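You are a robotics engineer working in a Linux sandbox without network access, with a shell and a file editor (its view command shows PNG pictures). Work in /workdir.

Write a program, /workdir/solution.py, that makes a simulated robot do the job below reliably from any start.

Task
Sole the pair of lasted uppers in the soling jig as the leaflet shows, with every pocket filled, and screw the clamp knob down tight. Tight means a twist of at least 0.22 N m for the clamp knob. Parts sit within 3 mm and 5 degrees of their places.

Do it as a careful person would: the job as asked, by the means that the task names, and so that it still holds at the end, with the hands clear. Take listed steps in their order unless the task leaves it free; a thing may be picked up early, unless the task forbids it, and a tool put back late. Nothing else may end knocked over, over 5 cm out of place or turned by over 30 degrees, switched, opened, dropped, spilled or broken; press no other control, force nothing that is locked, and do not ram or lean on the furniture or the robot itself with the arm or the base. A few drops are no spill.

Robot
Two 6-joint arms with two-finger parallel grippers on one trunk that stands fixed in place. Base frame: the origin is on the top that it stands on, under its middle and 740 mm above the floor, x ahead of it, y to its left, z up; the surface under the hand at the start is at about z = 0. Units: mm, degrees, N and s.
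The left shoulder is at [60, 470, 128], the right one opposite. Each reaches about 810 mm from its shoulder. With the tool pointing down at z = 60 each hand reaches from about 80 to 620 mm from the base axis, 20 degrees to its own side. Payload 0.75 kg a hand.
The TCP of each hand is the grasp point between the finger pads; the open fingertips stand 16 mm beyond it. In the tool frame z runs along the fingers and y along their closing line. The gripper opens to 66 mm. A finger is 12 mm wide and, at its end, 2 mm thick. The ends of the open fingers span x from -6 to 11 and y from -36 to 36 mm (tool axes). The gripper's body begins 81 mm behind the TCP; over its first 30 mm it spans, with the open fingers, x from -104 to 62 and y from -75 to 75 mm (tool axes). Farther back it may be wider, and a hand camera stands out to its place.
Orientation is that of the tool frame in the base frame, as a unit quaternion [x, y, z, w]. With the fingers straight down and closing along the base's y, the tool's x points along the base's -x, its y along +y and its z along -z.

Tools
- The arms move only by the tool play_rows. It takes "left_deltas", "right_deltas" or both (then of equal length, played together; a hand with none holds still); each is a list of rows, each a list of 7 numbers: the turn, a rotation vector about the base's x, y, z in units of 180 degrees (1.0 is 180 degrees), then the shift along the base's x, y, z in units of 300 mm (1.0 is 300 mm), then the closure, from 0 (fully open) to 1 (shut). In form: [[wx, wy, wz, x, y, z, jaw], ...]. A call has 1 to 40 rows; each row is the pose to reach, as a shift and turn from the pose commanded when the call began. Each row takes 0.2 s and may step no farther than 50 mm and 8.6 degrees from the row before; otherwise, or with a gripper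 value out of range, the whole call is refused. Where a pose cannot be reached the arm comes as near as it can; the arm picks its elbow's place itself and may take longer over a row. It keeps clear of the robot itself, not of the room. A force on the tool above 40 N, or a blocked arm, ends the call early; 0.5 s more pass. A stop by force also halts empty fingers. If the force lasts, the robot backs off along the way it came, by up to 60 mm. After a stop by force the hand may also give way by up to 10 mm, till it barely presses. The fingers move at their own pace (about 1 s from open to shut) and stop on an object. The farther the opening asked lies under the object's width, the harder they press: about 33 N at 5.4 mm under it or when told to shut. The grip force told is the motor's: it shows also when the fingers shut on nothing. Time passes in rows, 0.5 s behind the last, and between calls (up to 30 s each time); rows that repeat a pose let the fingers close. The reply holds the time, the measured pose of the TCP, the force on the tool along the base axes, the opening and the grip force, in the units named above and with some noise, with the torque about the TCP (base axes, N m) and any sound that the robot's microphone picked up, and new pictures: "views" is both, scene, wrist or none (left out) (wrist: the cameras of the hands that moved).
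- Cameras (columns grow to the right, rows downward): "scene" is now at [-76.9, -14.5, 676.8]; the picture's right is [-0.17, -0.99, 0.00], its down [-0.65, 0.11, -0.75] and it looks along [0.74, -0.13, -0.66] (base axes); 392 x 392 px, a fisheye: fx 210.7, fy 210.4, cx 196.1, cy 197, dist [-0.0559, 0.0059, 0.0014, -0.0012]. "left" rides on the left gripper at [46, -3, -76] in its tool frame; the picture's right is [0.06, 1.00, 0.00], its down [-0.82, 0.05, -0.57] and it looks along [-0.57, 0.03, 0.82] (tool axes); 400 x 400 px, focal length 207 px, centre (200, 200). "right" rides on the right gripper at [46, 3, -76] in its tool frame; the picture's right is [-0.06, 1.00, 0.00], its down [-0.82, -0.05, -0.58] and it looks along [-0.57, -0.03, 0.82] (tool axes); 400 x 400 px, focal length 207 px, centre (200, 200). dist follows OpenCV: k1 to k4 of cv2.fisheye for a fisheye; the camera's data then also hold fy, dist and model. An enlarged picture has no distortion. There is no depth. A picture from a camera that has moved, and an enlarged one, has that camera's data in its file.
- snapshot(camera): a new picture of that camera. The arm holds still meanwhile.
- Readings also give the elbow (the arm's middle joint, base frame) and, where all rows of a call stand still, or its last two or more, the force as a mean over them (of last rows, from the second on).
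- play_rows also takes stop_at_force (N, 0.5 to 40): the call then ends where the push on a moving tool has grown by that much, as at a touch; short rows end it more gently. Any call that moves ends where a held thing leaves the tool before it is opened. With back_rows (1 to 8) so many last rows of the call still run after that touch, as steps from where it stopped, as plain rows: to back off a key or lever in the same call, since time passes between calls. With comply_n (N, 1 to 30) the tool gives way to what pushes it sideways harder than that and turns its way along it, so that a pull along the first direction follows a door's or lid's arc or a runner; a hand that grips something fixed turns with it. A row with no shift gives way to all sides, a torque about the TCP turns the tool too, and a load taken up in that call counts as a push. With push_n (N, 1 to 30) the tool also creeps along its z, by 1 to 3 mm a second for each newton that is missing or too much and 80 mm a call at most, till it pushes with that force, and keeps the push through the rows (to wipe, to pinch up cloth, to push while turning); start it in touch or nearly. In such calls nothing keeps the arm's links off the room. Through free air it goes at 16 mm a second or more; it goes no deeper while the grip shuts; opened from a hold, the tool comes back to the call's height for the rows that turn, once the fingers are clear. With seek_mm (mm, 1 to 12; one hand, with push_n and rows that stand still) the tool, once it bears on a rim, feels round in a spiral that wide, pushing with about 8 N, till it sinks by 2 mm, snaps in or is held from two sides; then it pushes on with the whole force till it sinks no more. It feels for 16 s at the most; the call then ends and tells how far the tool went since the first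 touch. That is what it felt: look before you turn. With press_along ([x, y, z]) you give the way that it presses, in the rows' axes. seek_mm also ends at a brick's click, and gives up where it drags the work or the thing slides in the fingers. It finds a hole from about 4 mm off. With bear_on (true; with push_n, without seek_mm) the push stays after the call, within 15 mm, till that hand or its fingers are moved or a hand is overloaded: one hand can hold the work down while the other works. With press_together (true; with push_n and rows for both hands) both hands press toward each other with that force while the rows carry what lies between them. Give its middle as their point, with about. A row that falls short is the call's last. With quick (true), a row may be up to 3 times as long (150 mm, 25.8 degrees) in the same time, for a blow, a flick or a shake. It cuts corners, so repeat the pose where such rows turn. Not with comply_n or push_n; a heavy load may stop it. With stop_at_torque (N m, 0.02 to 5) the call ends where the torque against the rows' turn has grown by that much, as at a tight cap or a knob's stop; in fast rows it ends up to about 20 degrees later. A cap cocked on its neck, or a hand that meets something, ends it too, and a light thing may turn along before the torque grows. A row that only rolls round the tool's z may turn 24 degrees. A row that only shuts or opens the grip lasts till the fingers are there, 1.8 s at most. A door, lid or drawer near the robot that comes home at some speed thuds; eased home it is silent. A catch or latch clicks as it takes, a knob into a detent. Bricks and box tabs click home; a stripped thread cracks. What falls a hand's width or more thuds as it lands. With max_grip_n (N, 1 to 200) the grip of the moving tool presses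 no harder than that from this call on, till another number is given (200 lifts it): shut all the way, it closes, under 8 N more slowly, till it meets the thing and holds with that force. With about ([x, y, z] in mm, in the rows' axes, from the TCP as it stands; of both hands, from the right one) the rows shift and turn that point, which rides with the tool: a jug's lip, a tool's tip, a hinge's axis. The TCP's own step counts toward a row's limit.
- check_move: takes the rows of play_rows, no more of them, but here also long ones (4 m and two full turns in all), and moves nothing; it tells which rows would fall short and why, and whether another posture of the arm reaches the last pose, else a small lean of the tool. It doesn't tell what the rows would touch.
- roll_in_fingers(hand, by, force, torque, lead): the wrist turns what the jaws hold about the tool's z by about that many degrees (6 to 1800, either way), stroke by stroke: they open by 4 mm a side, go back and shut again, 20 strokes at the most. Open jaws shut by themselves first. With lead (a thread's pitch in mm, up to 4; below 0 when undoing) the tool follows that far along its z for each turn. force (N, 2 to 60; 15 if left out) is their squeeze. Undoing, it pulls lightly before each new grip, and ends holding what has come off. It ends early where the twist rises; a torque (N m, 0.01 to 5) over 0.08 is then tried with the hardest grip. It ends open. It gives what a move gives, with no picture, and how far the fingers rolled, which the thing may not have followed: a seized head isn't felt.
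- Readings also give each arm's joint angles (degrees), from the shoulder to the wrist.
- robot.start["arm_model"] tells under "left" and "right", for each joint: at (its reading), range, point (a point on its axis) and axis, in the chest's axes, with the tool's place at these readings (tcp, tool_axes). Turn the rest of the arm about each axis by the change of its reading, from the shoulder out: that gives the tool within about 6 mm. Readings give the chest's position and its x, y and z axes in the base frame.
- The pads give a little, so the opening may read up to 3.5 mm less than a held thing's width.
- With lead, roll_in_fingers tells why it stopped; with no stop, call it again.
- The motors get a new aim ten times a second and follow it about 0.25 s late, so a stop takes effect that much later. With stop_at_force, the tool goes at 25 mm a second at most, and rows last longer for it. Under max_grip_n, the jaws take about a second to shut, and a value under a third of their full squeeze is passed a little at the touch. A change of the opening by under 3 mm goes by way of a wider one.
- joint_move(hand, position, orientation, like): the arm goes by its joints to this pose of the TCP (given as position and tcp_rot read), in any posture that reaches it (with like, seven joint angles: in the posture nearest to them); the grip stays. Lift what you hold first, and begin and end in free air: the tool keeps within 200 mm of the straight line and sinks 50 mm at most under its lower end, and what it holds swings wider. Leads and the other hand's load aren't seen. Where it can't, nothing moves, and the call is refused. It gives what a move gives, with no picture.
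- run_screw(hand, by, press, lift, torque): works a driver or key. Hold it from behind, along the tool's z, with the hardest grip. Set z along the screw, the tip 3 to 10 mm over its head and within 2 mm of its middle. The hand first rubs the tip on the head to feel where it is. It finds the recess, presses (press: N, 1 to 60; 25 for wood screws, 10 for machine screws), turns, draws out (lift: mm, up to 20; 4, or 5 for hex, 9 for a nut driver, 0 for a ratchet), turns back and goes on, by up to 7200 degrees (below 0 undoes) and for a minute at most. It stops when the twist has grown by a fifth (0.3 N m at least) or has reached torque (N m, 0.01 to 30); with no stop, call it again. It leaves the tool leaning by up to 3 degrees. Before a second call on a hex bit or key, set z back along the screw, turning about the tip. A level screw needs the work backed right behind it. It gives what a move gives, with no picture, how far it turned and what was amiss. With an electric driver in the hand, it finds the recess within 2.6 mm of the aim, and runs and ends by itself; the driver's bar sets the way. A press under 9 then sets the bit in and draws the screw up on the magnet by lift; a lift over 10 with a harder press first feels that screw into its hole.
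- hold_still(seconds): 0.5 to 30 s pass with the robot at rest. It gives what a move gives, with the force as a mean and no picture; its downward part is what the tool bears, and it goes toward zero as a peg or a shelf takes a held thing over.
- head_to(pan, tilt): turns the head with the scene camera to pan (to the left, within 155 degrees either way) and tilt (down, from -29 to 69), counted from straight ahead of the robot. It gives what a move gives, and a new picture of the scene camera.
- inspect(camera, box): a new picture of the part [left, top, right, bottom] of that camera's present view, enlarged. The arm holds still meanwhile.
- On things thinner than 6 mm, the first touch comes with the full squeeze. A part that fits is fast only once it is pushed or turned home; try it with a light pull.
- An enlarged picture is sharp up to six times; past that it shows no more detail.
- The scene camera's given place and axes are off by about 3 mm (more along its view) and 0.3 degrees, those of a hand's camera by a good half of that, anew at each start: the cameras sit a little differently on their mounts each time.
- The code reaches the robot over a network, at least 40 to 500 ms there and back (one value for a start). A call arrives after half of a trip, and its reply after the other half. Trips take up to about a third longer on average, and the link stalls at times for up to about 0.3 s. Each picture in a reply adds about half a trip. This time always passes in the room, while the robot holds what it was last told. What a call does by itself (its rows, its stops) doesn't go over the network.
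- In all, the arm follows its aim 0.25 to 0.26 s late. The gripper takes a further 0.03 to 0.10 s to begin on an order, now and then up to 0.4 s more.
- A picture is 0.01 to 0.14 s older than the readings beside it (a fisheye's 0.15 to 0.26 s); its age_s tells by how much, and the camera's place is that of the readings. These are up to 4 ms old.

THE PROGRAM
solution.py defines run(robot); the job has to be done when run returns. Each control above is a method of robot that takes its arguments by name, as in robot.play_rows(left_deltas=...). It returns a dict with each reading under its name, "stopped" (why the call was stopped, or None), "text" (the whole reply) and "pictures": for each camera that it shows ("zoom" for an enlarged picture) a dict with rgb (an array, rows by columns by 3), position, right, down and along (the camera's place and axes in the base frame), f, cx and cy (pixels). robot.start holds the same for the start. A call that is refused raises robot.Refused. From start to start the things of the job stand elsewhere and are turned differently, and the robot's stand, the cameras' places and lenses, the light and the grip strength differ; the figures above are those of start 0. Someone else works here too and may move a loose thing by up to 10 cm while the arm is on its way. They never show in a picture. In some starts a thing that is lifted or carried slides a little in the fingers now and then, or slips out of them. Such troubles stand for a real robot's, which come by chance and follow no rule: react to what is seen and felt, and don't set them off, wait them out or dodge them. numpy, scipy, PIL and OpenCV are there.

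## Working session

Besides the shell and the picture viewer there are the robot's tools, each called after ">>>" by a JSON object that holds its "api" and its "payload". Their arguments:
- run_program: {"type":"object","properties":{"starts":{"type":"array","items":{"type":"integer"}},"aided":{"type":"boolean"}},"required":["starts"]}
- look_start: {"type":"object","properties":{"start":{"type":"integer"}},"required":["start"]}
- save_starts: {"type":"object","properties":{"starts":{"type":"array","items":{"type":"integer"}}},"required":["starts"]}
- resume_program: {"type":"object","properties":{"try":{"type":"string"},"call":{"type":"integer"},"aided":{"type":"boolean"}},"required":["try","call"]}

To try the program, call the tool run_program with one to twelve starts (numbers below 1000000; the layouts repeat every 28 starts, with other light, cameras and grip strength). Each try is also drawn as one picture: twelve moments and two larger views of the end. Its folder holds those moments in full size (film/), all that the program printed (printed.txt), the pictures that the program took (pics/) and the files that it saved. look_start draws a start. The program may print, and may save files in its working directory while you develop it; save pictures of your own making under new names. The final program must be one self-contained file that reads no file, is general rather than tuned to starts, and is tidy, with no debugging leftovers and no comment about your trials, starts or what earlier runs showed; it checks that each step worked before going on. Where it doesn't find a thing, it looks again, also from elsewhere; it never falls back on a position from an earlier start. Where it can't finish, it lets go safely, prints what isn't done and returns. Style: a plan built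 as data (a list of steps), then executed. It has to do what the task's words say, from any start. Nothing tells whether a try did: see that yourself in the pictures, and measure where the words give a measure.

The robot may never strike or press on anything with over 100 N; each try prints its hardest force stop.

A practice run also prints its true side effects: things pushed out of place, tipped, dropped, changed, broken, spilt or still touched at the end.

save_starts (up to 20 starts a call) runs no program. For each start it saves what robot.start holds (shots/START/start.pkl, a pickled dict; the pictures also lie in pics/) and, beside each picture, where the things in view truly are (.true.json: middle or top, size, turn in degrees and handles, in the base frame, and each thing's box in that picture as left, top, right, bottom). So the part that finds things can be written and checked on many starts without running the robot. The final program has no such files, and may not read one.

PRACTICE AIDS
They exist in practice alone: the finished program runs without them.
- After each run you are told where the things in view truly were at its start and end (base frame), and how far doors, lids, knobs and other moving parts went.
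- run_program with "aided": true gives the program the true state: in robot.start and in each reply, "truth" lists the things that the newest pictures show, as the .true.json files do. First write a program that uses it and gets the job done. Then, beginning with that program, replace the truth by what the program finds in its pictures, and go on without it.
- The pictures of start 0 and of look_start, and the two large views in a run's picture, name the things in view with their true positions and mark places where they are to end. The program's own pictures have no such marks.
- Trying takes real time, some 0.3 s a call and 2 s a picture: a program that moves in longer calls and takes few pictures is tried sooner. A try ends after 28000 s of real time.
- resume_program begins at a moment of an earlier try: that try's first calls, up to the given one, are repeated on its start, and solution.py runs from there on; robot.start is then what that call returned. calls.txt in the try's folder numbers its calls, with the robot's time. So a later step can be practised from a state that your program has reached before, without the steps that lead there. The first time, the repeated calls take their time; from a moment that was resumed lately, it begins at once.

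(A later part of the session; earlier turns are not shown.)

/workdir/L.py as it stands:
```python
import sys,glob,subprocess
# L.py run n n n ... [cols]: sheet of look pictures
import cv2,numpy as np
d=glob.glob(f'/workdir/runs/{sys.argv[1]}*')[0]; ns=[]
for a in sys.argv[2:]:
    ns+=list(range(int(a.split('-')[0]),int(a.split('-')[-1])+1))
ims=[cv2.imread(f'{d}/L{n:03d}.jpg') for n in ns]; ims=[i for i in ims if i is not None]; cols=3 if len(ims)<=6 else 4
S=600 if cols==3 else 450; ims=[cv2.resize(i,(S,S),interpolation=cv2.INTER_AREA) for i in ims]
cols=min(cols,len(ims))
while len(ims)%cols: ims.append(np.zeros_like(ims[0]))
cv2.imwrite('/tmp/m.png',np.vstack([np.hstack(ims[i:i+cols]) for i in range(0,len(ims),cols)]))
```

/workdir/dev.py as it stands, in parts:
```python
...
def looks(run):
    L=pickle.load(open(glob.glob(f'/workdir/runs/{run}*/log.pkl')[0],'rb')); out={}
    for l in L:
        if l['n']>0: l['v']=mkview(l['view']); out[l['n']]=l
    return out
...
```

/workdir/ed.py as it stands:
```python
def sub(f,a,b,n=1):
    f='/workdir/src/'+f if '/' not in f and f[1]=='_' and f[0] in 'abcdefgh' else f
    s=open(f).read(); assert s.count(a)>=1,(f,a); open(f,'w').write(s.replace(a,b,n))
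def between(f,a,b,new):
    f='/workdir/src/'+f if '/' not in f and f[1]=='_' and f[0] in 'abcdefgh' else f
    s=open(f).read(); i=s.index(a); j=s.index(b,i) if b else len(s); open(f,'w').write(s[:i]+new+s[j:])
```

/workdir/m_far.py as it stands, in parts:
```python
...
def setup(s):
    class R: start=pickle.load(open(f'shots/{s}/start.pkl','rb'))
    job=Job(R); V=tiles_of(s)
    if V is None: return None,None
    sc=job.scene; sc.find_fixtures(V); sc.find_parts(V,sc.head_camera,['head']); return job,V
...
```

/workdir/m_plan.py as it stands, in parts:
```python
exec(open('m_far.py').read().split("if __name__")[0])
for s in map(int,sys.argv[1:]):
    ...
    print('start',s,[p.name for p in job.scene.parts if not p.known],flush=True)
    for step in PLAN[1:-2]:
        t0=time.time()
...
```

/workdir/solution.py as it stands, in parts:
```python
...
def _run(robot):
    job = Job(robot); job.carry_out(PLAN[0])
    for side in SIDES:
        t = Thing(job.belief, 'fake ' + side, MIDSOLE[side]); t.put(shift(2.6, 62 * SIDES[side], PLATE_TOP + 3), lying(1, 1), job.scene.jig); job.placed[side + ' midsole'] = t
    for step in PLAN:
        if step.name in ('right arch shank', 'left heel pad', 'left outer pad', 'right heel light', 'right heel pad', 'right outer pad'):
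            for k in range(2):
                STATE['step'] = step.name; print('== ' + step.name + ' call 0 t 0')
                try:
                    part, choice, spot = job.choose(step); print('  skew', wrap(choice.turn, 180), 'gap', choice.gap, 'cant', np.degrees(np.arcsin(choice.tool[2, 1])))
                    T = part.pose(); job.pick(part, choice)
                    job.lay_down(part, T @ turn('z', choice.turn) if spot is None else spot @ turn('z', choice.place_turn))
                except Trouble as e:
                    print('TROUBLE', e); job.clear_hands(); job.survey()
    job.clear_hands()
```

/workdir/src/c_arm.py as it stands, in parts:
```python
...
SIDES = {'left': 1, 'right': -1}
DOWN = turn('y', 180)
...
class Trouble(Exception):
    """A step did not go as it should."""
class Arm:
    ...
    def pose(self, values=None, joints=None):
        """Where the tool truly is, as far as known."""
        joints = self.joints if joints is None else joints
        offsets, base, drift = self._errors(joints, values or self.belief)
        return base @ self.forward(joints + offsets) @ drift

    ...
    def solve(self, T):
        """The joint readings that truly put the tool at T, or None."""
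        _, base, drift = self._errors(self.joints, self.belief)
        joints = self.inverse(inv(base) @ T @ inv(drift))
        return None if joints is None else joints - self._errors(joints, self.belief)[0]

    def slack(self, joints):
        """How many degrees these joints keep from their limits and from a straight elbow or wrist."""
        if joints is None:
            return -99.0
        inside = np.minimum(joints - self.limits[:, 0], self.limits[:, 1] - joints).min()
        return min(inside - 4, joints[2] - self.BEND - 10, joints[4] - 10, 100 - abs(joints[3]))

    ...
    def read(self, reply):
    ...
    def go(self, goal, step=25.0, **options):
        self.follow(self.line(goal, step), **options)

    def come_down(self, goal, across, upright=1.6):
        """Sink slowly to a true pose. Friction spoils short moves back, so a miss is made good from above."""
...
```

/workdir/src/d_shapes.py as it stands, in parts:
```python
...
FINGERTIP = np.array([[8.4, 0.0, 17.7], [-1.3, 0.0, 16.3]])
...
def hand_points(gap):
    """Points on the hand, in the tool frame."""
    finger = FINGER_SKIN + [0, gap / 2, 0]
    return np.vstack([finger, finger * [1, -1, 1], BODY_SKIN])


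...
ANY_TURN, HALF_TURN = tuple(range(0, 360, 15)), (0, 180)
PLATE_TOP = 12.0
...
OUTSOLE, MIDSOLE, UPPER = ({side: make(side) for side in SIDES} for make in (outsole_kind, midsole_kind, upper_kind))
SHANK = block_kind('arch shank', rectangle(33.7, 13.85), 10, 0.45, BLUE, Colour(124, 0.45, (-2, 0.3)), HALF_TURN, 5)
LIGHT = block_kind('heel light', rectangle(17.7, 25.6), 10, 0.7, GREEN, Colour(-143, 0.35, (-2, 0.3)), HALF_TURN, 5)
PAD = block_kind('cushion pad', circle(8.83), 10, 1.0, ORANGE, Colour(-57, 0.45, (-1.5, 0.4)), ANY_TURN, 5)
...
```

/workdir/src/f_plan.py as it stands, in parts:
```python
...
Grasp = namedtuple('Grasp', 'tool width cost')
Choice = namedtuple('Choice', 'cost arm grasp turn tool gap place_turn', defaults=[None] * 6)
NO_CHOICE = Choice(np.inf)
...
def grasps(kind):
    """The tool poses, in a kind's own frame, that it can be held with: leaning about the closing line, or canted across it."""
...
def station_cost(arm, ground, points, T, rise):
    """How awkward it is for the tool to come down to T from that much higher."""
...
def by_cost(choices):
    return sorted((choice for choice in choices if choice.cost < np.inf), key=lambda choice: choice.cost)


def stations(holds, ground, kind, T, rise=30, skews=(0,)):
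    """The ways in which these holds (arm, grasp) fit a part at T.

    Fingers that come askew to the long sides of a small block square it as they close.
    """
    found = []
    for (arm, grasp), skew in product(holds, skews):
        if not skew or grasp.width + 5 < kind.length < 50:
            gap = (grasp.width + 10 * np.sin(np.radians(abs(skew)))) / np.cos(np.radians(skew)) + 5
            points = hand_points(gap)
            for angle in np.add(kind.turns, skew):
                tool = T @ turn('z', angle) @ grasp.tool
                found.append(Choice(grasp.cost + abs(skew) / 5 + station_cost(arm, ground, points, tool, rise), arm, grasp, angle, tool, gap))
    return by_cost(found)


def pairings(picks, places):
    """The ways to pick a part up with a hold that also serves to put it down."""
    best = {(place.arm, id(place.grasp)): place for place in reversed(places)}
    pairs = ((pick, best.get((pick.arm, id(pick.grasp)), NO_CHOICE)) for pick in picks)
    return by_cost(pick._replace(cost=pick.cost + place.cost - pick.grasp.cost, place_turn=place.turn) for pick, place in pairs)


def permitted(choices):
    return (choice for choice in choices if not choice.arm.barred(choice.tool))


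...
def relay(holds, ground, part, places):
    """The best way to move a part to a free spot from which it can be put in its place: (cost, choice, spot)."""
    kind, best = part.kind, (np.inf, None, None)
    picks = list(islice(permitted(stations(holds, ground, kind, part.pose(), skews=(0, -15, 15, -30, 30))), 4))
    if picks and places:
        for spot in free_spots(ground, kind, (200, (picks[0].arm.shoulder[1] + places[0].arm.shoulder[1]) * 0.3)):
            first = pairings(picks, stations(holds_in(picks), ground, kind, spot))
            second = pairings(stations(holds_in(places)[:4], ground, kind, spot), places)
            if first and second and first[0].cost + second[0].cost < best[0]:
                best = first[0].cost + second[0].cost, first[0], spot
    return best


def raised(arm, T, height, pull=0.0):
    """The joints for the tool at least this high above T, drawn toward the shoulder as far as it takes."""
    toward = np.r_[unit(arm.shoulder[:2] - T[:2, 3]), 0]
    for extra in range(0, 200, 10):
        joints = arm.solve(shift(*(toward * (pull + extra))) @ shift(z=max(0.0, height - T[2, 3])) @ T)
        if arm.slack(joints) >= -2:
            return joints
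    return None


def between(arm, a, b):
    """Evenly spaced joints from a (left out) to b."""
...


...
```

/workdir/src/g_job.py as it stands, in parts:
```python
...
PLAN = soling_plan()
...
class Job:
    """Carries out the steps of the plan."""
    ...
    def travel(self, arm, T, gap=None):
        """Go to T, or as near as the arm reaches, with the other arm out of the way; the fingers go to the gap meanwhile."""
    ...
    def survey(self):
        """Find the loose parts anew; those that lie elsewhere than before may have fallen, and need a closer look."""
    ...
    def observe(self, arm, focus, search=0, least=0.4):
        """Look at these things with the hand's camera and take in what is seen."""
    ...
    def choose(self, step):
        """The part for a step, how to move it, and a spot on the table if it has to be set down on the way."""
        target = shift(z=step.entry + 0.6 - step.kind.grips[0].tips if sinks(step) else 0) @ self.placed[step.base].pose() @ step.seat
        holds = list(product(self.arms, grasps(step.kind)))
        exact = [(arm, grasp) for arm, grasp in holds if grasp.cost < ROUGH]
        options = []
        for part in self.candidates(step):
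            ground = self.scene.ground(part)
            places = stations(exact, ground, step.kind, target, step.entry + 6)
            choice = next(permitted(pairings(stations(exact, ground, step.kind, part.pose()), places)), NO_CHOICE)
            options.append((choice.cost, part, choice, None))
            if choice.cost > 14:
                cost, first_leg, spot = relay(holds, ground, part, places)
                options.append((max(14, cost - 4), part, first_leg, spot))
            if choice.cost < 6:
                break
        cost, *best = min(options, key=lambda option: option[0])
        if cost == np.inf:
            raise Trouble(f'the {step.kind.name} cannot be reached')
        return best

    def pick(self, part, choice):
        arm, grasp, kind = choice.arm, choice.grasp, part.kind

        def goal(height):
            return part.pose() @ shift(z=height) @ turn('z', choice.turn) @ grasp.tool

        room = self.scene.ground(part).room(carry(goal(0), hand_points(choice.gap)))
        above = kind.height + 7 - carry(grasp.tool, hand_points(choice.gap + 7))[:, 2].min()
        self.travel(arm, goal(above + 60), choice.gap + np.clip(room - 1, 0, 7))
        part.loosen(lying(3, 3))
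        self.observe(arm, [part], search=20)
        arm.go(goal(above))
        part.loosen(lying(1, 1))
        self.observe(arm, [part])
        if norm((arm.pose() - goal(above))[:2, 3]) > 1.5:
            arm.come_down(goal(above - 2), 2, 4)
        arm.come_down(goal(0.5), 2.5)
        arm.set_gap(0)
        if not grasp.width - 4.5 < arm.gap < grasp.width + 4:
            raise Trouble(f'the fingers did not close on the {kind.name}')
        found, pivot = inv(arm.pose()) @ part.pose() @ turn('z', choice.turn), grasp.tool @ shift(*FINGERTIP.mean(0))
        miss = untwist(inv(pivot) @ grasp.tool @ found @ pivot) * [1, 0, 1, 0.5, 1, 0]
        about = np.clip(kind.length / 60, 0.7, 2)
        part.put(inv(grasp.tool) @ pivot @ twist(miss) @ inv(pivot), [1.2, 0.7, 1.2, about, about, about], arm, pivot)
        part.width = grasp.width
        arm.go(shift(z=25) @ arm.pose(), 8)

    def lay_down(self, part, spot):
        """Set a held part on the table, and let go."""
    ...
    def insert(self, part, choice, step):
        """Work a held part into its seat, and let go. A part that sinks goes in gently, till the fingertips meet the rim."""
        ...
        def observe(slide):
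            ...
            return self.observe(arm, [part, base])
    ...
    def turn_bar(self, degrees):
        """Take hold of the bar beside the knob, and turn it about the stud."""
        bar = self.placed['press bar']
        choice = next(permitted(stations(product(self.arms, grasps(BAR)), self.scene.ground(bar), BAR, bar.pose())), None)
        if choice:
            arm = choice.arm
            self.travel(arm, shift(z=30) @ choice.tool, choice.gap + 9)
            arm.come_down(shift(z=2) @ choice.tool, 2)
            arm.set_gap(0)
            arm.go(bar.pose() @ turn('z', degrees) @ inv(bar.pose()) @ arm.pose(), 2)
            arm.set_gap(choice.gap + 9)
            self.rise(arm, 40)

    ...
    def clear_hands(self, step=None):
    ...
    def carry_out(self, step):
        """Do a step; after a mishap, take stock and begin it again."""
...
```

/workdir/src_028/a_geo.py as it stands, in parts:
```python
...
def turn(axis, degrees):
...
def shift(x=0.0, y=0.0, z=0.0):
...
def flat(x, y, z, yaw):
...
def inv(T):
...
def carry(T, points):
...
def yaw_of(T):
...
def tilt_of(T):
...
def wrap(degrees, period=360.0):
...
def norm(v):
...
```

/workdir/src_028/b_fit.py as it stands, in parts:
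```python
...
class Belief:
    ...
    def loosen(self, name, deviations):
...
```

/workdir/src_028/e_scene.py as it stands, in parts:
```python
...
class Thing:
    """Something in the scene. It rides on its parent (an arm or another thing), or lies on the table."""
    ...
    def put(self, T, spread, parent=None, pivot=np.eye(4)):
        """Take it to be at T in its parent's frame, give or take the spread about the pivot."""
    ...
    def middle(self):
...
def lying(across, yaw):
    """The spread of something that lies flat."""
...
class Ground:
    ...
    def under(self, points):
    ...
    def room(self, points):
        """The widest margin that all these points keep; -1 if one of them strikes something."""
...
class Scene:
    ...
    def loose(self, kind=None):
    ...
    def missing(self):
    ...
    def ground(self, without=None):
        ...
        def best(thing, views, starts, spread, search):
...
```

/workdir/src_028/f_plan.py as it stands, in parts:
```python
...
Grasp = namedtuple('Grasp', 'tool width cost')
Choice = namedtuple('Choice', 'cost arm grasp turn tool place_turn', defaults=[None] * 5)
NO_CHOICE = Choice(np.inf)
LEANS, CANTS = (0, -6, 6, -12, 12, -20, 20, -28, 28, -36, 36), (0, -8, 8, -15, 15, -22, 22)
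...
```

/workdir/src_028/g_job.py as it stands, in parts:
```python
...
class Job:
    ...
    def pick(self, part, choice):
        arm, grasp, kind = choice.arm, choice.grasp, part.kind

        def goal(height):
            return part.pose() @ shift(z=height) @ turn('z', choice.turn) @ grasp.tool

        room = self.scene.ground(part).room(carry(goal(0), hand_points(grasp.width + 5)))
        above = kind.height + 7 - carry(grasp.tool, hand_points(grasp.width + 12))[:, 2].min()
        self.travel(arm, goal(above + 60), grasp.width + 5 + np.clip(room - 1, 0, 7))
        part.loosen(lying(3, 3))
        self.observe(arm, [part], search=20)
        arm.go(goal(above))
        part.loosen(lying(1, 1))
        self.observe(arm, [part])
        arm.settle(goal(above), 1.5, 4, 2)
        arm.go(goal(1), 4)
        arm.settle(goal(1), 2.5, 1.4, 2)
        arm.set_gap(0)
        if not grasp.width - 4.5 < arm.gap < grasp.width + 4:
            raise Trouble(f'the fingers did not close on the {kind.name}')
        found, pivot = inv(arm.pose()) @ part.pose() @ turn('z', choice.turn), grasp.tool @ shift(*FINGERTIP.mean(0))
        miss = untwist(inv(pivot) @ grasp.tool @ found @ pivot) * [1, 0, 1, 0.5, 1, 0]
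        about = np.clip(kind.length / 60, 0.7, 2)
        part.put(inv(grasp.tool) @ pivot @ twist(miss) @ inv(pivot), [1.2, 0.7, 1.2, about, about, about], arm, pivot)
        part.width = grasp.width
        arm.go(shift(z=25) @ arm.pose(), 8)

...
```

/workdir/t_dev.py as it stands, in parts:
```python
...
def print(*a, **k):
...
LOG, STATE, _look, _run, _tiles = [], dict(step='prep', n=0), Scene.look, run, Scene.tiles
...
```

```bash
cd /workdir && sed -i 's/PLAN\[1:-2\]/PLAN[1:-3]/' m_plan.py && cat > m_one.py <<'EOF'
exec(open('m_far.py').read().split("if __name__")[0])
job,V=setup(1); job.robot.check_move=lambda **k: {'text':''}
p=job.scene.missing()[0]; p.put(flat(696.7,-292.5,0,-69.2),lying(1,1))
arm=job.arms[1]; ground=job.scene.ground(p)
L=job.scene.leaflet.pose(); print('leaflet',L[:2,3],yaw_of(L),'shank in leaflet frame',carry(inv(L),p.pose()[:3,3]),'wall',job.scene.jig.pose()[0,3]+330)
for g in grasps(SHANK):
  if g.width<20:
    for t in (0,180):
      for s in (0,-15,15,-22,-30,30,-37):
        gap=(g.width + 10 * np.sin(np.radians(abs(s)))) / np.cos(np.radians(s)) + 5
        T=p.pose()@turn('z',t+s)@g.tool; sl=arm.slack(arm.solve(T)); r=ground.room(carry(T,hand_points(gap)))
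        P=hand_points(gap); W=carry(T,P); bad=ground.under(W)[:,0]>W[:,2]
        if sl>-1 and bad.sum()<60: print(g.width,round(g.cost,1),'t',t,'skew',s,'cant',round(np.degrees(np.arcsin(T[2,1]))),'tilt',round(np.degrees(np.arccos(-T[2,2]))),'slack',round(sl,1),round(arm.slack(arm.solve(shift(z=30)@T)),1),'room',r,bad.sum(),P[bad].mean(0).round() if bad.any() else '',W[bad].mean(0).round() if bad.any() else '')
EOF
python m_one.py | cut -c1-170 | head -40; python L.py 028_start1/../028_start1 43-45
```

```text
leaflet [544.93 -49.08] 1.5184768025336004 shank in leaflet frame [ 145.27 -247.35   -0.38] wall 740.6845729152819
13.85 8.2 t 0 skew 0 cant 22 tilt 22 slack 9.6 10.6 room -1 51 [ 58.   4. -80.] [ 647. -253.   97.]
13.85 8.2 t 0 skew 15 cant 22 tilt 22 slack 7.0 7.5 room -1 13 [ 21.  28. -72.] [ 680. -283.   99.]
13.85 8.2 t 180 skew 30 cant -22 tilt 22 slack 3.1 -1.2 room -1 32 [-28. -49. -67.] [ 681. -262.  102.]
13.85 8.4 t 0 skew 15 cant 22 tilt 23 slack 10.3 11.4 room -1 54 [ 46.  31. -80.] [ 662. -254.  104.]
13.85 8.4 t 180 skew 15 cant -22 tilt 23 slack 3.5 0.6 room -1 43 [-78. -25. -93.] [ 639. -248.  125.]
13.85 8.4 t 0 skew 0 cant 22 tilt 23 slack 8.1 9.0 room -1 25 [ 46.  19. -72.] [ 669. -267.   99.]
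13.85 8.4 t 0 skew -15 cant 22 tilt 23 slack 10.7 11.9 room -1 52 [ 61.   0. -81.] [ 654. -249.  101.]
13.85 8.4 t 0 skew 15 cant 22 tilt 23 slack 1.3 -99.0 room -1 41 [ -78.   36. -101.] [ 745. -372.  120.]
13.85 6.3 t 0 skew -37 cant 15 tilt 19 slack 6.1 6.1 room -1 53 [ 58.   6. -79.] [ 685. -255.  110.]
13.85 8.9 t 0 skew 0 cant 22 tilt 25 slack 5.7 6.2 room -1 17 [-18.  75. -82.] [ 744. -319.  119.]
13.85 8.9 t 0 skew -15 cant 22 tilt 25 slack 11.0 12.3 room -1 24 [ 56.   8. -71.] [ 664. -262.   98.]
13.85 8.9 t 0 skew -22 cant 22 tilt 25 slack 12.3 13.8 room -1 43 [ 60.  -1. -74.] [ 659. -255.   98.]
13.85 8.9 t 0 skew -30 cant 22 tilt 25 slack 13.2 14.7 room -1 57 [ 53.  -3. -65.] [ 665. -256.   88.]
13.85 5.8 t 0 skew -37 cant 8 tilt 21 slack -0.4 -99.0 room -1 50 [  7.  71. -83.] [ 743. -338.  111.]
13.85 7.4 t 0 skew -22 cant 15 tilt 25 slack 4.6 4.8 room -1 47 [ -3.  75. -83.] [ 744. -334.  115.]
13.85 7.4 t 0 skew -30 cant 15 tilt 25 slack 8.4 9.5 room -1 16 [ 10.  65. -72.] [ 733. -323.  107.]
13.85 7.4 t 0 skew -37 cant 15 tilt 25 slack 10.7 12.0 room -1 9 [ 54.  11. -68.] [ 688. -270.  104.]
13.85 10.0 t 0 skew 0 cant 22 tilt 29 slack -0.1 -99.0 room -1 44 [-18.  71. -85.] [ 746. -332.  115.]
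13.85 10.0 t 0 skew -15 cant 22 tilt 29 slack 10.3 11.8 room -1 5 [-19.  76. -73.] [ 744. -340.  105.]
13.85 10.0 t 0 skew -22 cant 22 tilt 29 slack 12.8 14.5 room -1 2 [ -1. -14.  16.] [ 684. -297.   -0.]
13.85 10.0 t 0 skew -30 cant 22 tilt 29 slack 14.9 16.8 room -1 11 [ 34. -11. -28.] [ 669. -274.   51.]
13.85 10.0 t 0 skew -37 cant 22 tilt 29 slack 16.1 18.1 room -1 30 [ 47.  -6. -48.] [ 669. -266.   74.]
13.85 11.7 t 180 skew -15 cant -22 tilt 35 slack 8.9 10.5 room -1 33 [-71. -24. -89.] [ 670. -279.  136.]
13.85 11.7 t 180 skew -22 cant -22 tilt 35 slack 12.4 14.3 room -1 45 [-97.  -3. -91.] [ 647. -253.  141.]
13.85 7.5 t 0 skew -37 cant 8 tilt 29 slack 5.9 6.8 room -1 34 [  7.  75. -81.] [ 744. -351.  105.]
13.85 9.1 t 0 skew -22 cant 15 tilt 31 slack 4.9 5.7 room -1 52 [ -3.  75. -85.] [ 745. -347.  110.]
13.85 9.1 t 0 skew -30 cant 15 tilt 31 slack 9.9 11.4 room -1 12 [  2.  76. -73.] [ 742. -344.  103.]
13.85 9.1 t 0 skew -37 cant 15 tilt 31 slack 12.9 14.7 room 1 0  
13.85 11.7 t 0 skew -15 cant 22 tilt 35 slack 8.3 9.9 room -1 17 [-14.  75. -79.] [ 744. -349.  105.]
13.85 11.7 t 0 skew -22 cant 22 tilt 35 slack 12.1 14.0 room -1 4 [-12.  31. -27.] [ 713. -328.   48.]
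13.85 11.7 t 0 skew -30 cant 22 tilt 35 slack 15.3 17.4 room -1 4 [ -1. -14.  16.] [ 683. -295.   -0.]
13.85 11.7 t 0 skew -37 cant 22 tilt 35 slack 17.3 19.6 room -1 6 [ -1. -16.  16.] [ 682. -293.   -1.]
13.85 9.8 t 180 skew -37 cant -8 tilt 37 slack 7.9 9.4 room -1 32 [-13. -69. -78.] [ 739. -349.  105.]
13.85 11.4 t 180 skew -22 cant -15 tilt 39 slack 4.0 5.2 room -1 54 [  1. -75. -85.] [ 746. -352.  109.]
13.85 11.4 t 180 skew -30 cant -15 tilt 39 slack 10.0 11.8 room -1 18 [-13. -65. -75.] [ 731. -339.  107.]
13.85 11.4 t 180 skew -37 cant -15 tilt 39 slack 13.6 15.7 room -1 8 [-104.   16.  -91.] [ 651. -255.  150.]
13.85 14.0 t 180 skew -15 cant -22 tilt 41 slack 5.9 7.6 room -1 26 [ 12. -75. -82.] [ 744. -353.  106.]
13.85 14.0 t 180 skew -22 cant -22 tilt 41 slack 10.8 12.8 room -1 6 [ 15. -46. -42.] [ 723. -337.   64.]
13.85 14.0 t 180 skew -30 cant -22 tilt 41 slack 14.8 17.1 room -1 9 [-67.  14. -55.] [ 650. -270.   95.]
```

View /tmp/m.png

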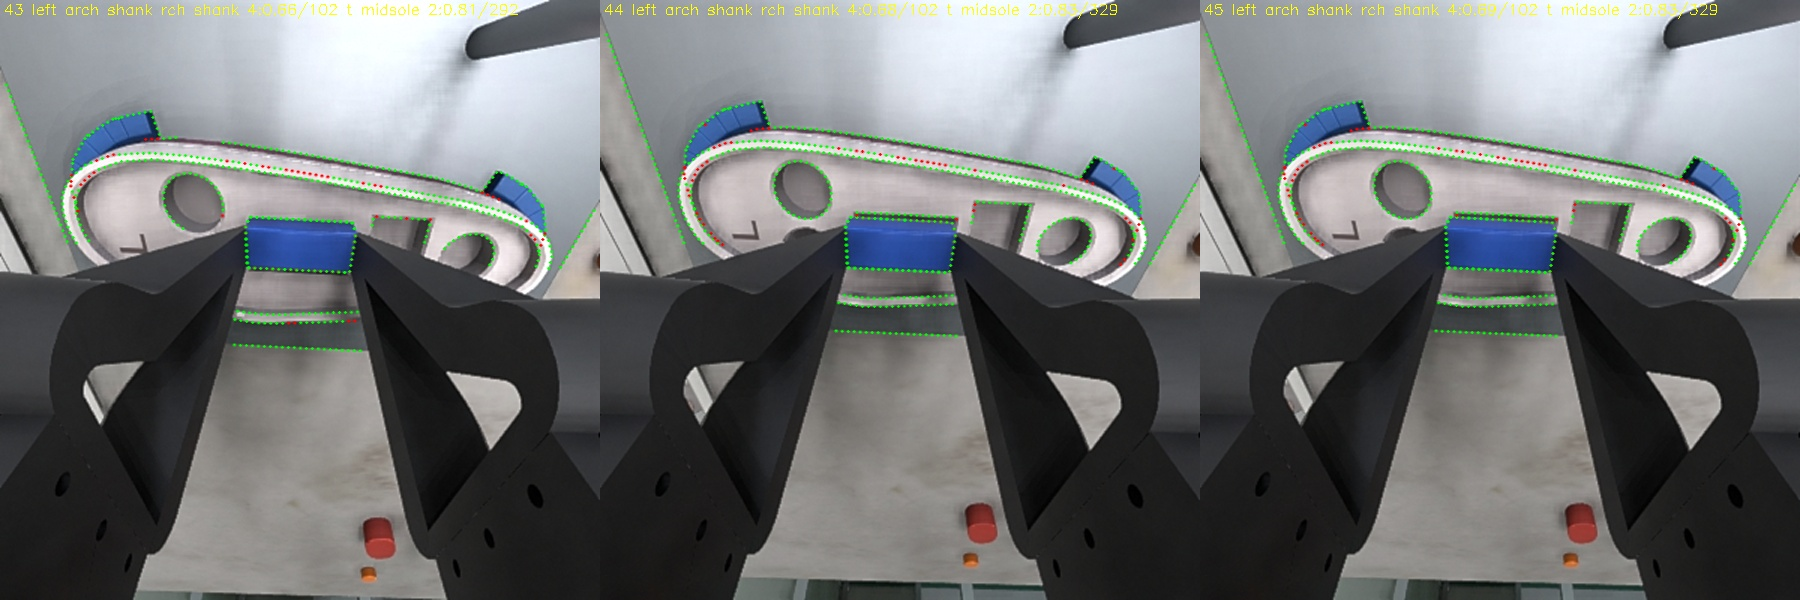

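```bash
cd /workdir && sed -i "s#glob.glob(f'/workdir/runs/{run}\*/log.pkl')\[0\]#sorted(glob.glob(f'/workdir/runs/{run}*/log.pkl'))[0]#" dev.py && sed -i "s#d=glob.glob(f'/workdir/runs/{sys.argv\[1\]}\*')\[0\]#d=sorted(glob.glob(f'/workdir/runs/{sys.argv[1]}*'))[0]#" L.py && cat > /tmp/e3.py <<'EOF'
import sys; sys.path.insert(0,'/workdir')
from ed import *
sub('f_plan.py', "'cost arm grasp turn tool gap place_turn', defaults=[None] * 6)", "'cost arm grasp turn tool place_turn', defaults=[None] * 5)\nRake = namedtuple('Rake', 'cost arm tool gap way')")
between('f_plan.py', "def stations(", "def pairings", '''def stations(holds, ground, kind, T, rise=30):
    """The ways in which these holds (arm, grasp) fit a part at T."""
    found = []
    for arm, grasp in holds:
        points = hand_points(grasp.width + 5)
        for angle in kind.turns:
            tool = T @ turn('z', angle) @ grasp.tool
            found.append(Choice(grasp.cost + station_cost(arm, ground, points, tool, rise), arm, grasp, angle, tool))
    return by_cost(found)


''')
sub('f_plan.py', ", skews=(0, -15, 15, -30, 30))", ")")
sub('f_plan.py', "def raised(", '''def rakes(arms, scene, part):
    """The ways to hook the fingertips behind a part that no grip fits, and to draw it over the table to where one does."""
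    kind, without, among = part.kind, scene.ground(part), scene.ground()
    body, gap = carry(part.pose(), kind.skin), 0.6 * kind.grips[0].width
    points, found = hand_points(gap), []
    for bearing in range(0, 360, 15):
        way = turn('z', bearing)[:3, 0]
        moves = [shift(*far * way) for far in (25, 50, 75, 100)]
        picks = stations(product(arms, grasps(kind)), without, kind, moves[2] @ part.pose())
        if picks and min(without.room(carry(move, body + [0, 0, 1])) for move in moves) >= 3:
            rear = part.middle() + way * ((body - part.middle()) @ way).min()
            for arm, lean, yaw, standoff in product(arms, (0, 15, 25, 35), HALF_TURN, (10, 16, 22)):
                R = turn('z', bearing) @ turn('y', lean) @ turn('z', yaw) @ DOWN
                tool = shift(*rear - standoff * way + [0, 0, 2.5] - min(carry(R, FINGERTIP), key=lambda tip: tip[2])) @ R
                drawing = max(station_cost(arm, without, points, move @ tool, 30) for move in moves)
                found.append(Rake(picks[0].cost + drawing + station_cost(arm, among, points, tool, 30), arm, tool, gap, 100 * way))
    return by_cost(found)


def raised(''')
sub('g_job.py', "hand_points(choice.gap)))", "hand_points(grasp.width + 5)))")
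sub('g_job.py', "hand_points(choice.gap + 7)", "hand_points(grasp.width + 12)")
sub('g_job.py', "choice.gap + np.clip(room - 1, 0, 7)", "grasp.width + 5 + np.clip(room - 1, 0, 7)")
sub('g_job.py', "choice.gap + 9", "choice.grasp.width + 14", 2)
sub('g_job.py', '''        cost, *best = min(options, key=lambda option: option[0])
        if cost == np.inf:
            raise Trouble(f'the {step.kind.name} cannot be reached')
        return best
''', '''        cost, *best = min(options, key=lambda option: option[0])
        if cost == np.inf:
            self.rake(best[0])
            raise Trouble(f'no grip fitted the {step.kind.name} where it lay')
        return best

    def rake(self, part):
        """Draw a part over the table, out into the open, if there is a way."""
        for _, arm, tool, gap, way in islice(permitted(rakes(self.arms, self.scene, part)), 1):
            tool = shift(*-part.middle()) @ tool
            self.travel(arm, shift(*part.middle() + [0, 0, part.kind.height + 50]) @ tool, gap)
            part.loosen(lying(3, 3))
            self.observe(arm, [part], search=20)
            tool = shift(*part.middle()) @ tool
            arm.go(shift(z=part.kind.height + 10) @ tool)
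            arm.come_down(tool, 3)
            arm.go(shift(*way) @ tool, 5, learn=False)
            arm.go(shift(*0.9 * way + [0, 0, 25]) @ tool, 8, learn=False)
''')
EOF
python /tmp/e3.py; cat > m_one.py <<'EOF'
exec(open('m_far.py').read().split("if __name__")[0])
job,V=setup(1); job.robot.check_move=lambda **k: {'text':''}
p=job.scene.missing()[0]
for P in (flat(696.7,-292.5,0,-69.2),flat(701.6,-272.8,0,106),flat(715,-330,0,20)):
  p.put(P,lying(1,1)); t0=time.time(); R=rakes(job.arms,job.scene,p); print(len(R),time.time()-t0)
  for r in R[:4]: print(round(r.cost,1),r.arm.side,r.tool[:3,3].round(),r.tool[:3,0].round(2),round(tilt_of(r.tool@DOWN)),r.way.round(),job.scene.ground().room(carry(r.tool,hand_points(r.gap))),r.arm.slack(r.arm.solve(r.tool)).round())
EOF
python m_one.py
```

```text
0 7.9920055866241455
0 6.5003814697265625
0 7.80662202835083
```

```bash
cd /workdir && cat >> m_one.py <<'EOF'
p.put(flat(696.7,-292.5,0,-69.2),lying(1,1)); kind=SHANK; without,among=job.scene.ground(p),job.scene.ground(); body=carry(p.pose(),kind.skin); arm=job.arms[1]; points=hand_points(8.3)
for bearing in range(180,300,15):
    way=turn('z',bearing)[:3,0]; moves=[shift(*far*way) for far in (25,50,75,100)]
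    picks=stations(product(job.arms,grasps(kind)),without,kind,moves[2]@p.pose())
    print(bearing,len(picks),picks[0].cost if picks else '',[without.room(carry(m,body+[0,0,1])) for m in moves])
    rear=p.middle()+way*((body-p.middle())@way).min()
    for lean,yaw,standoff in product((35,45),HALF_TURN,(16,22)):
        R=turn('z',bearing)@turn('y',lean)@turn('z',yaw)@DOWN
        tool=shift(*rear-standoff*way+[0,0,2.5]-min(carry(R,FINGERTIP),key=lambda tip:tip[2]))@R
        W=carry(tool,points); bad=among.under(W)[:,0]>W[:,2]
        print('   ',lean,yaw,standoff,round(arm.slack(arm.solve(tool)),1),among.room(W),bad.sum(),points[bad].mean(0).round() if bad.any() else '',W[bad].mean(0).round() if bad.any() else '',[without.room(carry(m@tool,points)) for m in moves])
EOF
sed -i 's/^for P in (.*/for P in ():/' m_one.py; python m_one.py | cut -c1-130
```

```text
180 64 8.397109173330271 [15, 11, 11, 11]
    35 0 16 11.2 -1 205 [ -0. -56. -93.] [ 663. -237.   93.] [-1, -1, -1, -1]
    35 0 22 9.5 -1 206 [ -0. -56. -94.] [ 669. -237.   93.] [-1, -1, -1, -1]
    35 180 16 10.1 -1 272 [-21.  43. -95.] [ 685. -249.  112.] [-1, -1, -1, -1]
    35 180 22 8.2 -1 293 [-27.  40. -97.] [ 694. -252.  117.] [-1, -1, -1, -1]
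    45 0 16 16.1 -1 199 [ -0. -56. -91.] [ 650. -236.   79.] [-1, -1, -1, -1]
    45 0 22 14.8 -1 200 [ -0. -56. -92.] [ 656. -236.   79.] [-1, -1, -1, -1]
    45 180 16 15.8 -1 215 [ -1.  55. -94.] [ 653. -238.   88.] [-1, -1, -1, -1]
    45 180 22 14.5 -1 218 [ -1.  55. -95.] [ 658. -238.   89.] [-1, -1, -1, -1]
195 95 5.510803269426973 [15, 15, 15, 15]
    35 0 16 -8.0 -1 143 [  1. -64. -87.] [ 649. -240.   89.] [-1, -1, -1, 15]
    35 0 22 -8.0 -1 151 [  1. -62. -86.] [ 655. -239.   88.] [-1, -1, -1, 8]
    35 180 16 12.5 -1 187 [-23.  48. -89.] [ 674. -248.  108.] [-1, -1, -1, 11]
    35 180 22 10.7 -1 209 [-29.  43. -90.] [ 685. -251.  113.] [-1, -1, -1, 6]
    45 0 16 -7.1 -1 132 [  1. -65. -87.] [ 635. -242.   77.] [-1, -1, -1, -1]
    45 0 22 -7.2 -1 137 [  1. -64. -87.] [ 641. -241.   77.] [-1, -1, -1, -1]
    45 180 16 11.2 -1 136 [ -3.  65. -87.] [ 640. -241.   84.] [-1, -1, -1, 1]
    45 180 22 12.4 -1 140 [ -3.  64. -87.] [ 646. -240.   84.] [-1, -1, -1, 8]
210 124 4.291186162391764 [15, 15, 15, 15]
    35 0 16 12.2 -1 101 [  4. -68. -85.] [ 638. -248.   89.] [-1, -1, 6, 15]
    35 0 22 10.5 -1 118 [  5. -65. -83.] [ 647. -246.   88.] [-1, -1, 3, 15]
    35 180 16 11.2 -1 163 [-36.  45. -91.] [ 674. -253.  117.] [-1, -1, 4, 15]
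    35 180 22 9.3 -1 207 [-42.  40. -93.] [ 685. -253.  122.] [-1, -1, 0, 15]
    45 0 16 15.3 -1 70 [  5. -72. -84.] [ 625. -251.   78.] [-1, 0, 4, 8]
    45 0 22 15.6 -1 82 [  4. -71. -85.] [ 630. -249.   78.] [-1, -1, 4, 6]
    45 180 16 16.6 -1 82 [ -7.  70. -84.] [ 630. -250.   85.] [-1, -1, 15, 15]
    45 180 22 15.3 -1 92 [ -7.  69. -85.] [ 636. -248.   86.] [-1, -1, 8, 15]
225 124 2.882820904801712 [15, 15, 15, 15]
    35 0 16 7.8 -1 53 [ 15. -44. -79.] [ 658. -270.   90.] [-1, 11, 15, 15]
    35 0 22 5.9 -1 107 [ 16. -31. -65.] [ 677. -269.   79.] [-1, 8, 15, 15]
    35 180 16 6.6 -1 159 [-57.  18. -93.] [ 697. -266.  131.] [-1, 8, 15, 15]
    35 180 22 4.4 -1 268 [-47.  16. -84.] [ 701. -265.  118.] [-1, 6, 15, 15]
    45 0 16 12.8 -1 10 [ 16. -75. -75.] [ 628. -256.   79.] [6, 15, 15, 15]
    45 0 22 11.6 -1 21 [ 15. -59. -76.] [ 642. -264.   80.] [2, 15, 15, 15]
    45 180 16 12.5 -1 23 [-26.  49. -77.] [ 653. -268.   93.] [3, 15, 15, 15]
    45 180 22 11.2 -1 47 [-37.  36. -81.] [ 670. -269.  104.] [0, 15, 15, 15]
240 114 3.5660270359997392 [15, 15, 15, 15]
    35 0 16 -1.2 -1 103 [ 11.  41. -58.] [ 732. -314.   70.] [-1, 2, 11, 15]
    35 0 22 -99.0 -1 266 [ 12.   9. -34.] [ 715. -279.   51.] [-1, -1, 11, 15]
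    35 180 16 -99.0 -1 208 [-48. -18. -82.] [ 723. -284.  117.] [-1, -1, 11, 15]
    35 180 22 -99.0 -1 457 [-32.  -1. -55.] [ 712. -267.   85.] [-1, -1, 8, 15]
    45 0 16 5.9 -1 52 [ 10.  53. -57.] [ 737. -330.   63.] [-1, 8, 8, -1]
    45 0 22 4.6 -1 124 [  8.  25. -27.] [ 725. -293.   39.] [-1, 6, 15, -1]
    45 180 16 5.5 -1 59 [-19. -59. -77.] [ 740. -335.   89.] [-1, 6, 15, 15]
    45 180 22 4.1 -1 142 [-16. -24. -41.] [ 724. -292.   61.] [-1, 4, 15, 15]
255 82 4.094237638736502 [15, 15, 15, 15]
    35 0 16 -99.0 -1 215 [  8.  33. -46.] [ 730. -296.   59.] [-1, -1, -1, -1]
    35 0 22 -99.0 -1 400 [  9.  16. -28.] [ 718. -275.   45.] [-1, -1, -1, -1]
    35 180 16 -99.0 -1 331 [-35. -21. -66.] [ 722. -277.   96.] [-1, -1, -1, -1]
    35 180 22 -99.0 -1 625 [-25.  -8. -45.] [ 713. -265.   73.] [-1, -1, -1, -1]
    45 0 16 -99.0 -1 153 [  3.  45. -53.] [ 737. -316.   55.] [-1, -1, -1, -1]
    45 0 22 -99.0 -1 274 [  4.  25. -29.] [ 724. -288.   38.] [-1, -1, -1, -1]
    45 180 16 -99.0 -1 160 [ -8. -44. -59.] [ 737. -313.   68.] [-1, -1, -1, -1]
    45 180 22 -99.0 -1 309 [-10. -22. -35.] [ 722. -283.   53.] [-1, -1, -1, -1]
270 42 4.8611339482587645 [15, 15, 15, 15]
    35 0 16 -99.0 -1 273 [  7.  32. -43.] [ 728. -286.   56.] [-1, -1, -1, -1]
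    35 0 22 -99.0 -1 458 [  8.  19. -28.] [ 715. -270.   44.] [-1, -1, -1, -1]
    35 180 16 -99.0 -1 390 [-31. -22. -61.] [ 719. -271.   90.] [-1, -1, -1, -1]
    35 180 22 -99.0 -1 671 [-23. -13. -43.] [ 709. -261.   70.] [-1, -1, -1, -1]
    45 0 16 -99.0 -1 213 [  2.  41. -50.] [ 737. -303.   52.] [-1, -1, -1, -1]
    45 0 22 -99.0 -1 334 [  3.  26. -30.] [ 722. -282.   38.] [-1, -1, -1, -1]
    45 180 16 -99.0 -1 225 [ -6. -38. -53.] [ 735. -298.   62.] [-1, -1, -1, -1]
    45 180 22 -99.0 -1 379 [ -8. -23. -34.] [ 719. -277.   51.] [-1, -1, -1, -1]
285 14 7.526124900956328 [15, 15, 11, 4]
    35 0 16 -99.0 -1 560 [ -12.   33. -116.] [ 742. -334.  104.] [-1, -1, -1, -1]
    35 0 22 -99.0 -1 696 [ -6.  26. -85.] [ 727. -307.   83.] [-1, -1, -1, -1]
    35 180 16 -99.0 -1 554 [ -17.  -29. -110.] [ 730. -303.  122.] [-1, -1, -1, -1]
    35 180 22 -99.0 -1 800 [-17. -21. -78.] [ 716. -282.   96.] [-1, -1, -1, -1]
    45 0 16 -99.0 -1 616 [ -16.   33. -129.] [ 749. -361.   95.] [-1, -1, -1, -1]
    45 0 22 -99.0 -1 697 [ -12.   29. -106.] [ 739. -338.   82.] [-1, -1, -1, -1]
    45 180 16 -99.0 -1 502 [   0.  -36. -132.] [ 748. -347.  114.] [-1, -1, -1, -1]
    45 180 22 -99.0 -1 619 [  -2.  -29. -103.] [ 734. -322.   95.] [-1, -1, -1, -1]
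```

```bash
cd /workdir && cat > /tmp/e4.py <<'EOF'
import sys; sys.path.insert(0,'/workdir')
from ed import *
between('f_plan.py', "def rakes(", "def raised(", '''def rakes(arms, ground, part):
    """The ways to lay the fingertips over the far edge of a low part, and to draw it over the table to where a grip fits."""
    kind, found = part.kind, []
    body, gap = carry(part.pose(), kind.skin), 0.5 * kind.grips[0].width
    points = hand_points(gap)
    for bearing in range(0, 360, 8) if kind.height < 30 else ():
        way = turn('z', bearing)[:3, 0]
        moves = [shift(*far * way) for far in (0, 25, 50, 75, 100)]
        if min(ground.room(carry(move, body + [0, 0, 1])) for move in moves[1:]) < 3:
            continue
        across = np.abs(np.cross(body - part.middle(), way)[:, 2]) < gap
        rear = part.middle() + way * (((body[across] - part.middle()) @ way).min() - 3) + [0, 0, max(2.5, kind.height - 8)]
        for arm, lean, yaw in product(arms, (15, 25, 35, 45), HALF_TURN):
            R = turn('z', bearing) @ turn('y', lean) @ turn('z', yaw) @ DOWN
            tool = shift(*rear - min(carry(R, FINGERTIP), key=lambda tip: tip[2])) @ R
            found.append(Rake(max(station_cost(arm, ground, points, move @ tool, 30) for move in moves) + lean / 20, arm, tool, gap, 100 * way))
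    holds = list(product(arms, grasps(kind)))
    return (rake for rake in by_cost(found) if stations(holds, ground, kind, shift(*0.7 * rake.way) @ part.pose()))


''')
sub('g_job.py', "rakes(self.arms, self.scene, part)", "rakes(self.arms, self.scene.ground(part), part)")
sub('g_job.py', "            arm.come_down(tool, 3)\n", "            arm.go(tool, 3, learn=False)\n")
sub('g_job.py', "            arm.go(shift(z=part.kind.height + 10) @ tool)\n", "            arm.come_down(shift(z=15) @ tool, 2, 3)\n")
EOF
python /tmp/e4.py; cat > m_one.py <<'EOF'
exec(open('m_far.py').read().split("if __name__")[0])
job,V=setup(1); job.robot.check_move=lambda **k: {'text':''}
p=job.scene.missing()[0]
for P in (flat(696.7,-292.5,0,-69.2),flat(701.6,-272.8,0,106),flat(715,-330,0,20)):
  p.put(P,lying(1,1)); t0=time.time(); g=job.scene.ground(p); R=list(islice(rakes(job.arms,g,p),4)); print(len(R),time.time()-t0)
  for r in R[:4]: print(round(r.cost,1),r.arm.side,r.tool[:3,3].round(),r.tool[:3,0].round(2),round(tilt_of(r.tool@DOWN)),r.way.round(),g.room(carry(r.tool,hand_points(r.gap))),r.arm.slack(r.arm.solve(r.tool)).round())
EOF
python m_one.py
```

```text
2 1.2513487339019775
7.4 right [ 699. -290.   21.] [-0.44 -0.56 -0.71] 45 [-62. -79.   0.] 2 14.0
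9.2 right [ 696. -293.   15.] [0.51 0.49 0.71] 45 [-72. -69.   0.] 1 17.0
0 0.48369288444519043
0 0.4935264587402344
```

```bash
cd /workdir && cat > /tmp/e5.py <<'EOF'
import sys; sys.path.insert(0,'/workdir')
from ed import *
sub('f_plan.py', "product(arms, (15, 25, 35, 45), HALF_TURN):", "product(arms, (20, 35, 45, 53), (0, 180, -25, 25, 155, 205)):")
sub('f_plan.py', '''            found.append(Rake(max(station_cost(arm, ground, points, move @ tool, 30) for move in moves) + lean / 20, arm, tool, gap, 100 * way))
''', '''            if station_cost(arm, ground, points, tool, 30) < np.inf:
                cost = max(station_cost(arm, ground, points, move @ tool, 30) for move in moves) + (lean + abs(wrap(yaw, 180))) / 20
                found.append(Rake(cost, arm, tool, gap, 100 * way))
''')
EOF
python /tmp/e5.py; python m_one.py; cat > x_shank.py <<'EOF'
def _run(robot):
    job = Job(robot); job.carry_out(PLAN[0])
    for side in SIDES:
        t = Thing(job.belief, 'fake ' + side, MIDSOLE[side]); t.put(shift(2.6, 62 * SIDES[side], PLATE_TOP + 3), lying(1, 1), job.scene.jig); job.placed[side + ' midsole'] = t
    far = lambda p: -min(norm(p.middle() - a.shoulder) for a in job.arms)
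    for kind in (SHANK, PAD, LIGHT):
        part = min([p for p in job.scene.loose(kind) if p.known], key=far); STATE['step'] = 'rake'; print('== rake', part.name, part.middle().round(), round(yaw_of(part.pose())), 'call 0 t 0')
        try: job.rake(part)
        except Trouble as e: print('TROUBLE', e)
        job.clear_hands(); job.survey(); print('  now', [(p.middle().round().tolist(), round(yaw_of(p.pose()))) for p in job.scene.loose(kind) if p.known])
    for step in PLAN:
        if step.name in ('right arch shank', 'left heel pad', 'left outer pad', 'right heel light', 'right heel pad', 'right outer pad'):
            for k in range(1):
                STATE['step'] = step.name; print('== ' + step.name + ' call 0 t 0')
                try:
                    part, choice, spot = job.choose(step)
                    T = part.pose(); job.pick(part, choice)
                    job.lay_down(part, T @ turn('z', choice.turn) if spot is None else spot @ turn('z', choice.place_turn))
                except Trouble as e:
                    print('TROUBLE', e); job.clear_hands(); job.survey()
    job.clear_hands()
EOF
python mk.py t_dev.py "MOVES=True" x_shank.py
```

```text
4 1.4723327159881592
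5.0 right [ 697. -292.   20.] [-0.37 -0.47 -0.8 ] 53 [-62. -79.   0.] 8 15.0
5.3 right [ 697. -292.   20.] [-0.43 -0.42 -0.8 ] 53 [-72. -69.   0.] 6 18.0
6.2 right [ 699. -295.   19.] [-0.69 -0.07 -0.72] 53 [-72. -69.   0.] 8 17.0
6.3 right [ 697. -293.   15.] [0.73 0.24 0.64] 45 [-62. -79.   0.] 6 14.0
0 0.1829209327697754
4 1.4241509437561035
7.9 right [ 722. -320.   19.] [-0.19 -0.66 -0.72] 53 [-81. -59.   0.] 3 16.0
9.7 right [ 725. -323.   20.] [-0.49 -0.35 -0.8 ] 53 [-81. -59.   0.] 1 16.0
11.5 right [ 723. -322.   19.] [-0.28 -0.63 -0.72] 53 [-88. -47.   0.] 1 9.0
16.2 right [ 725. -325.   20.] [-0.53 -0.28 -0.8 ] 53 [-88. -47.   0.] 0 9.0
2023 lines
```

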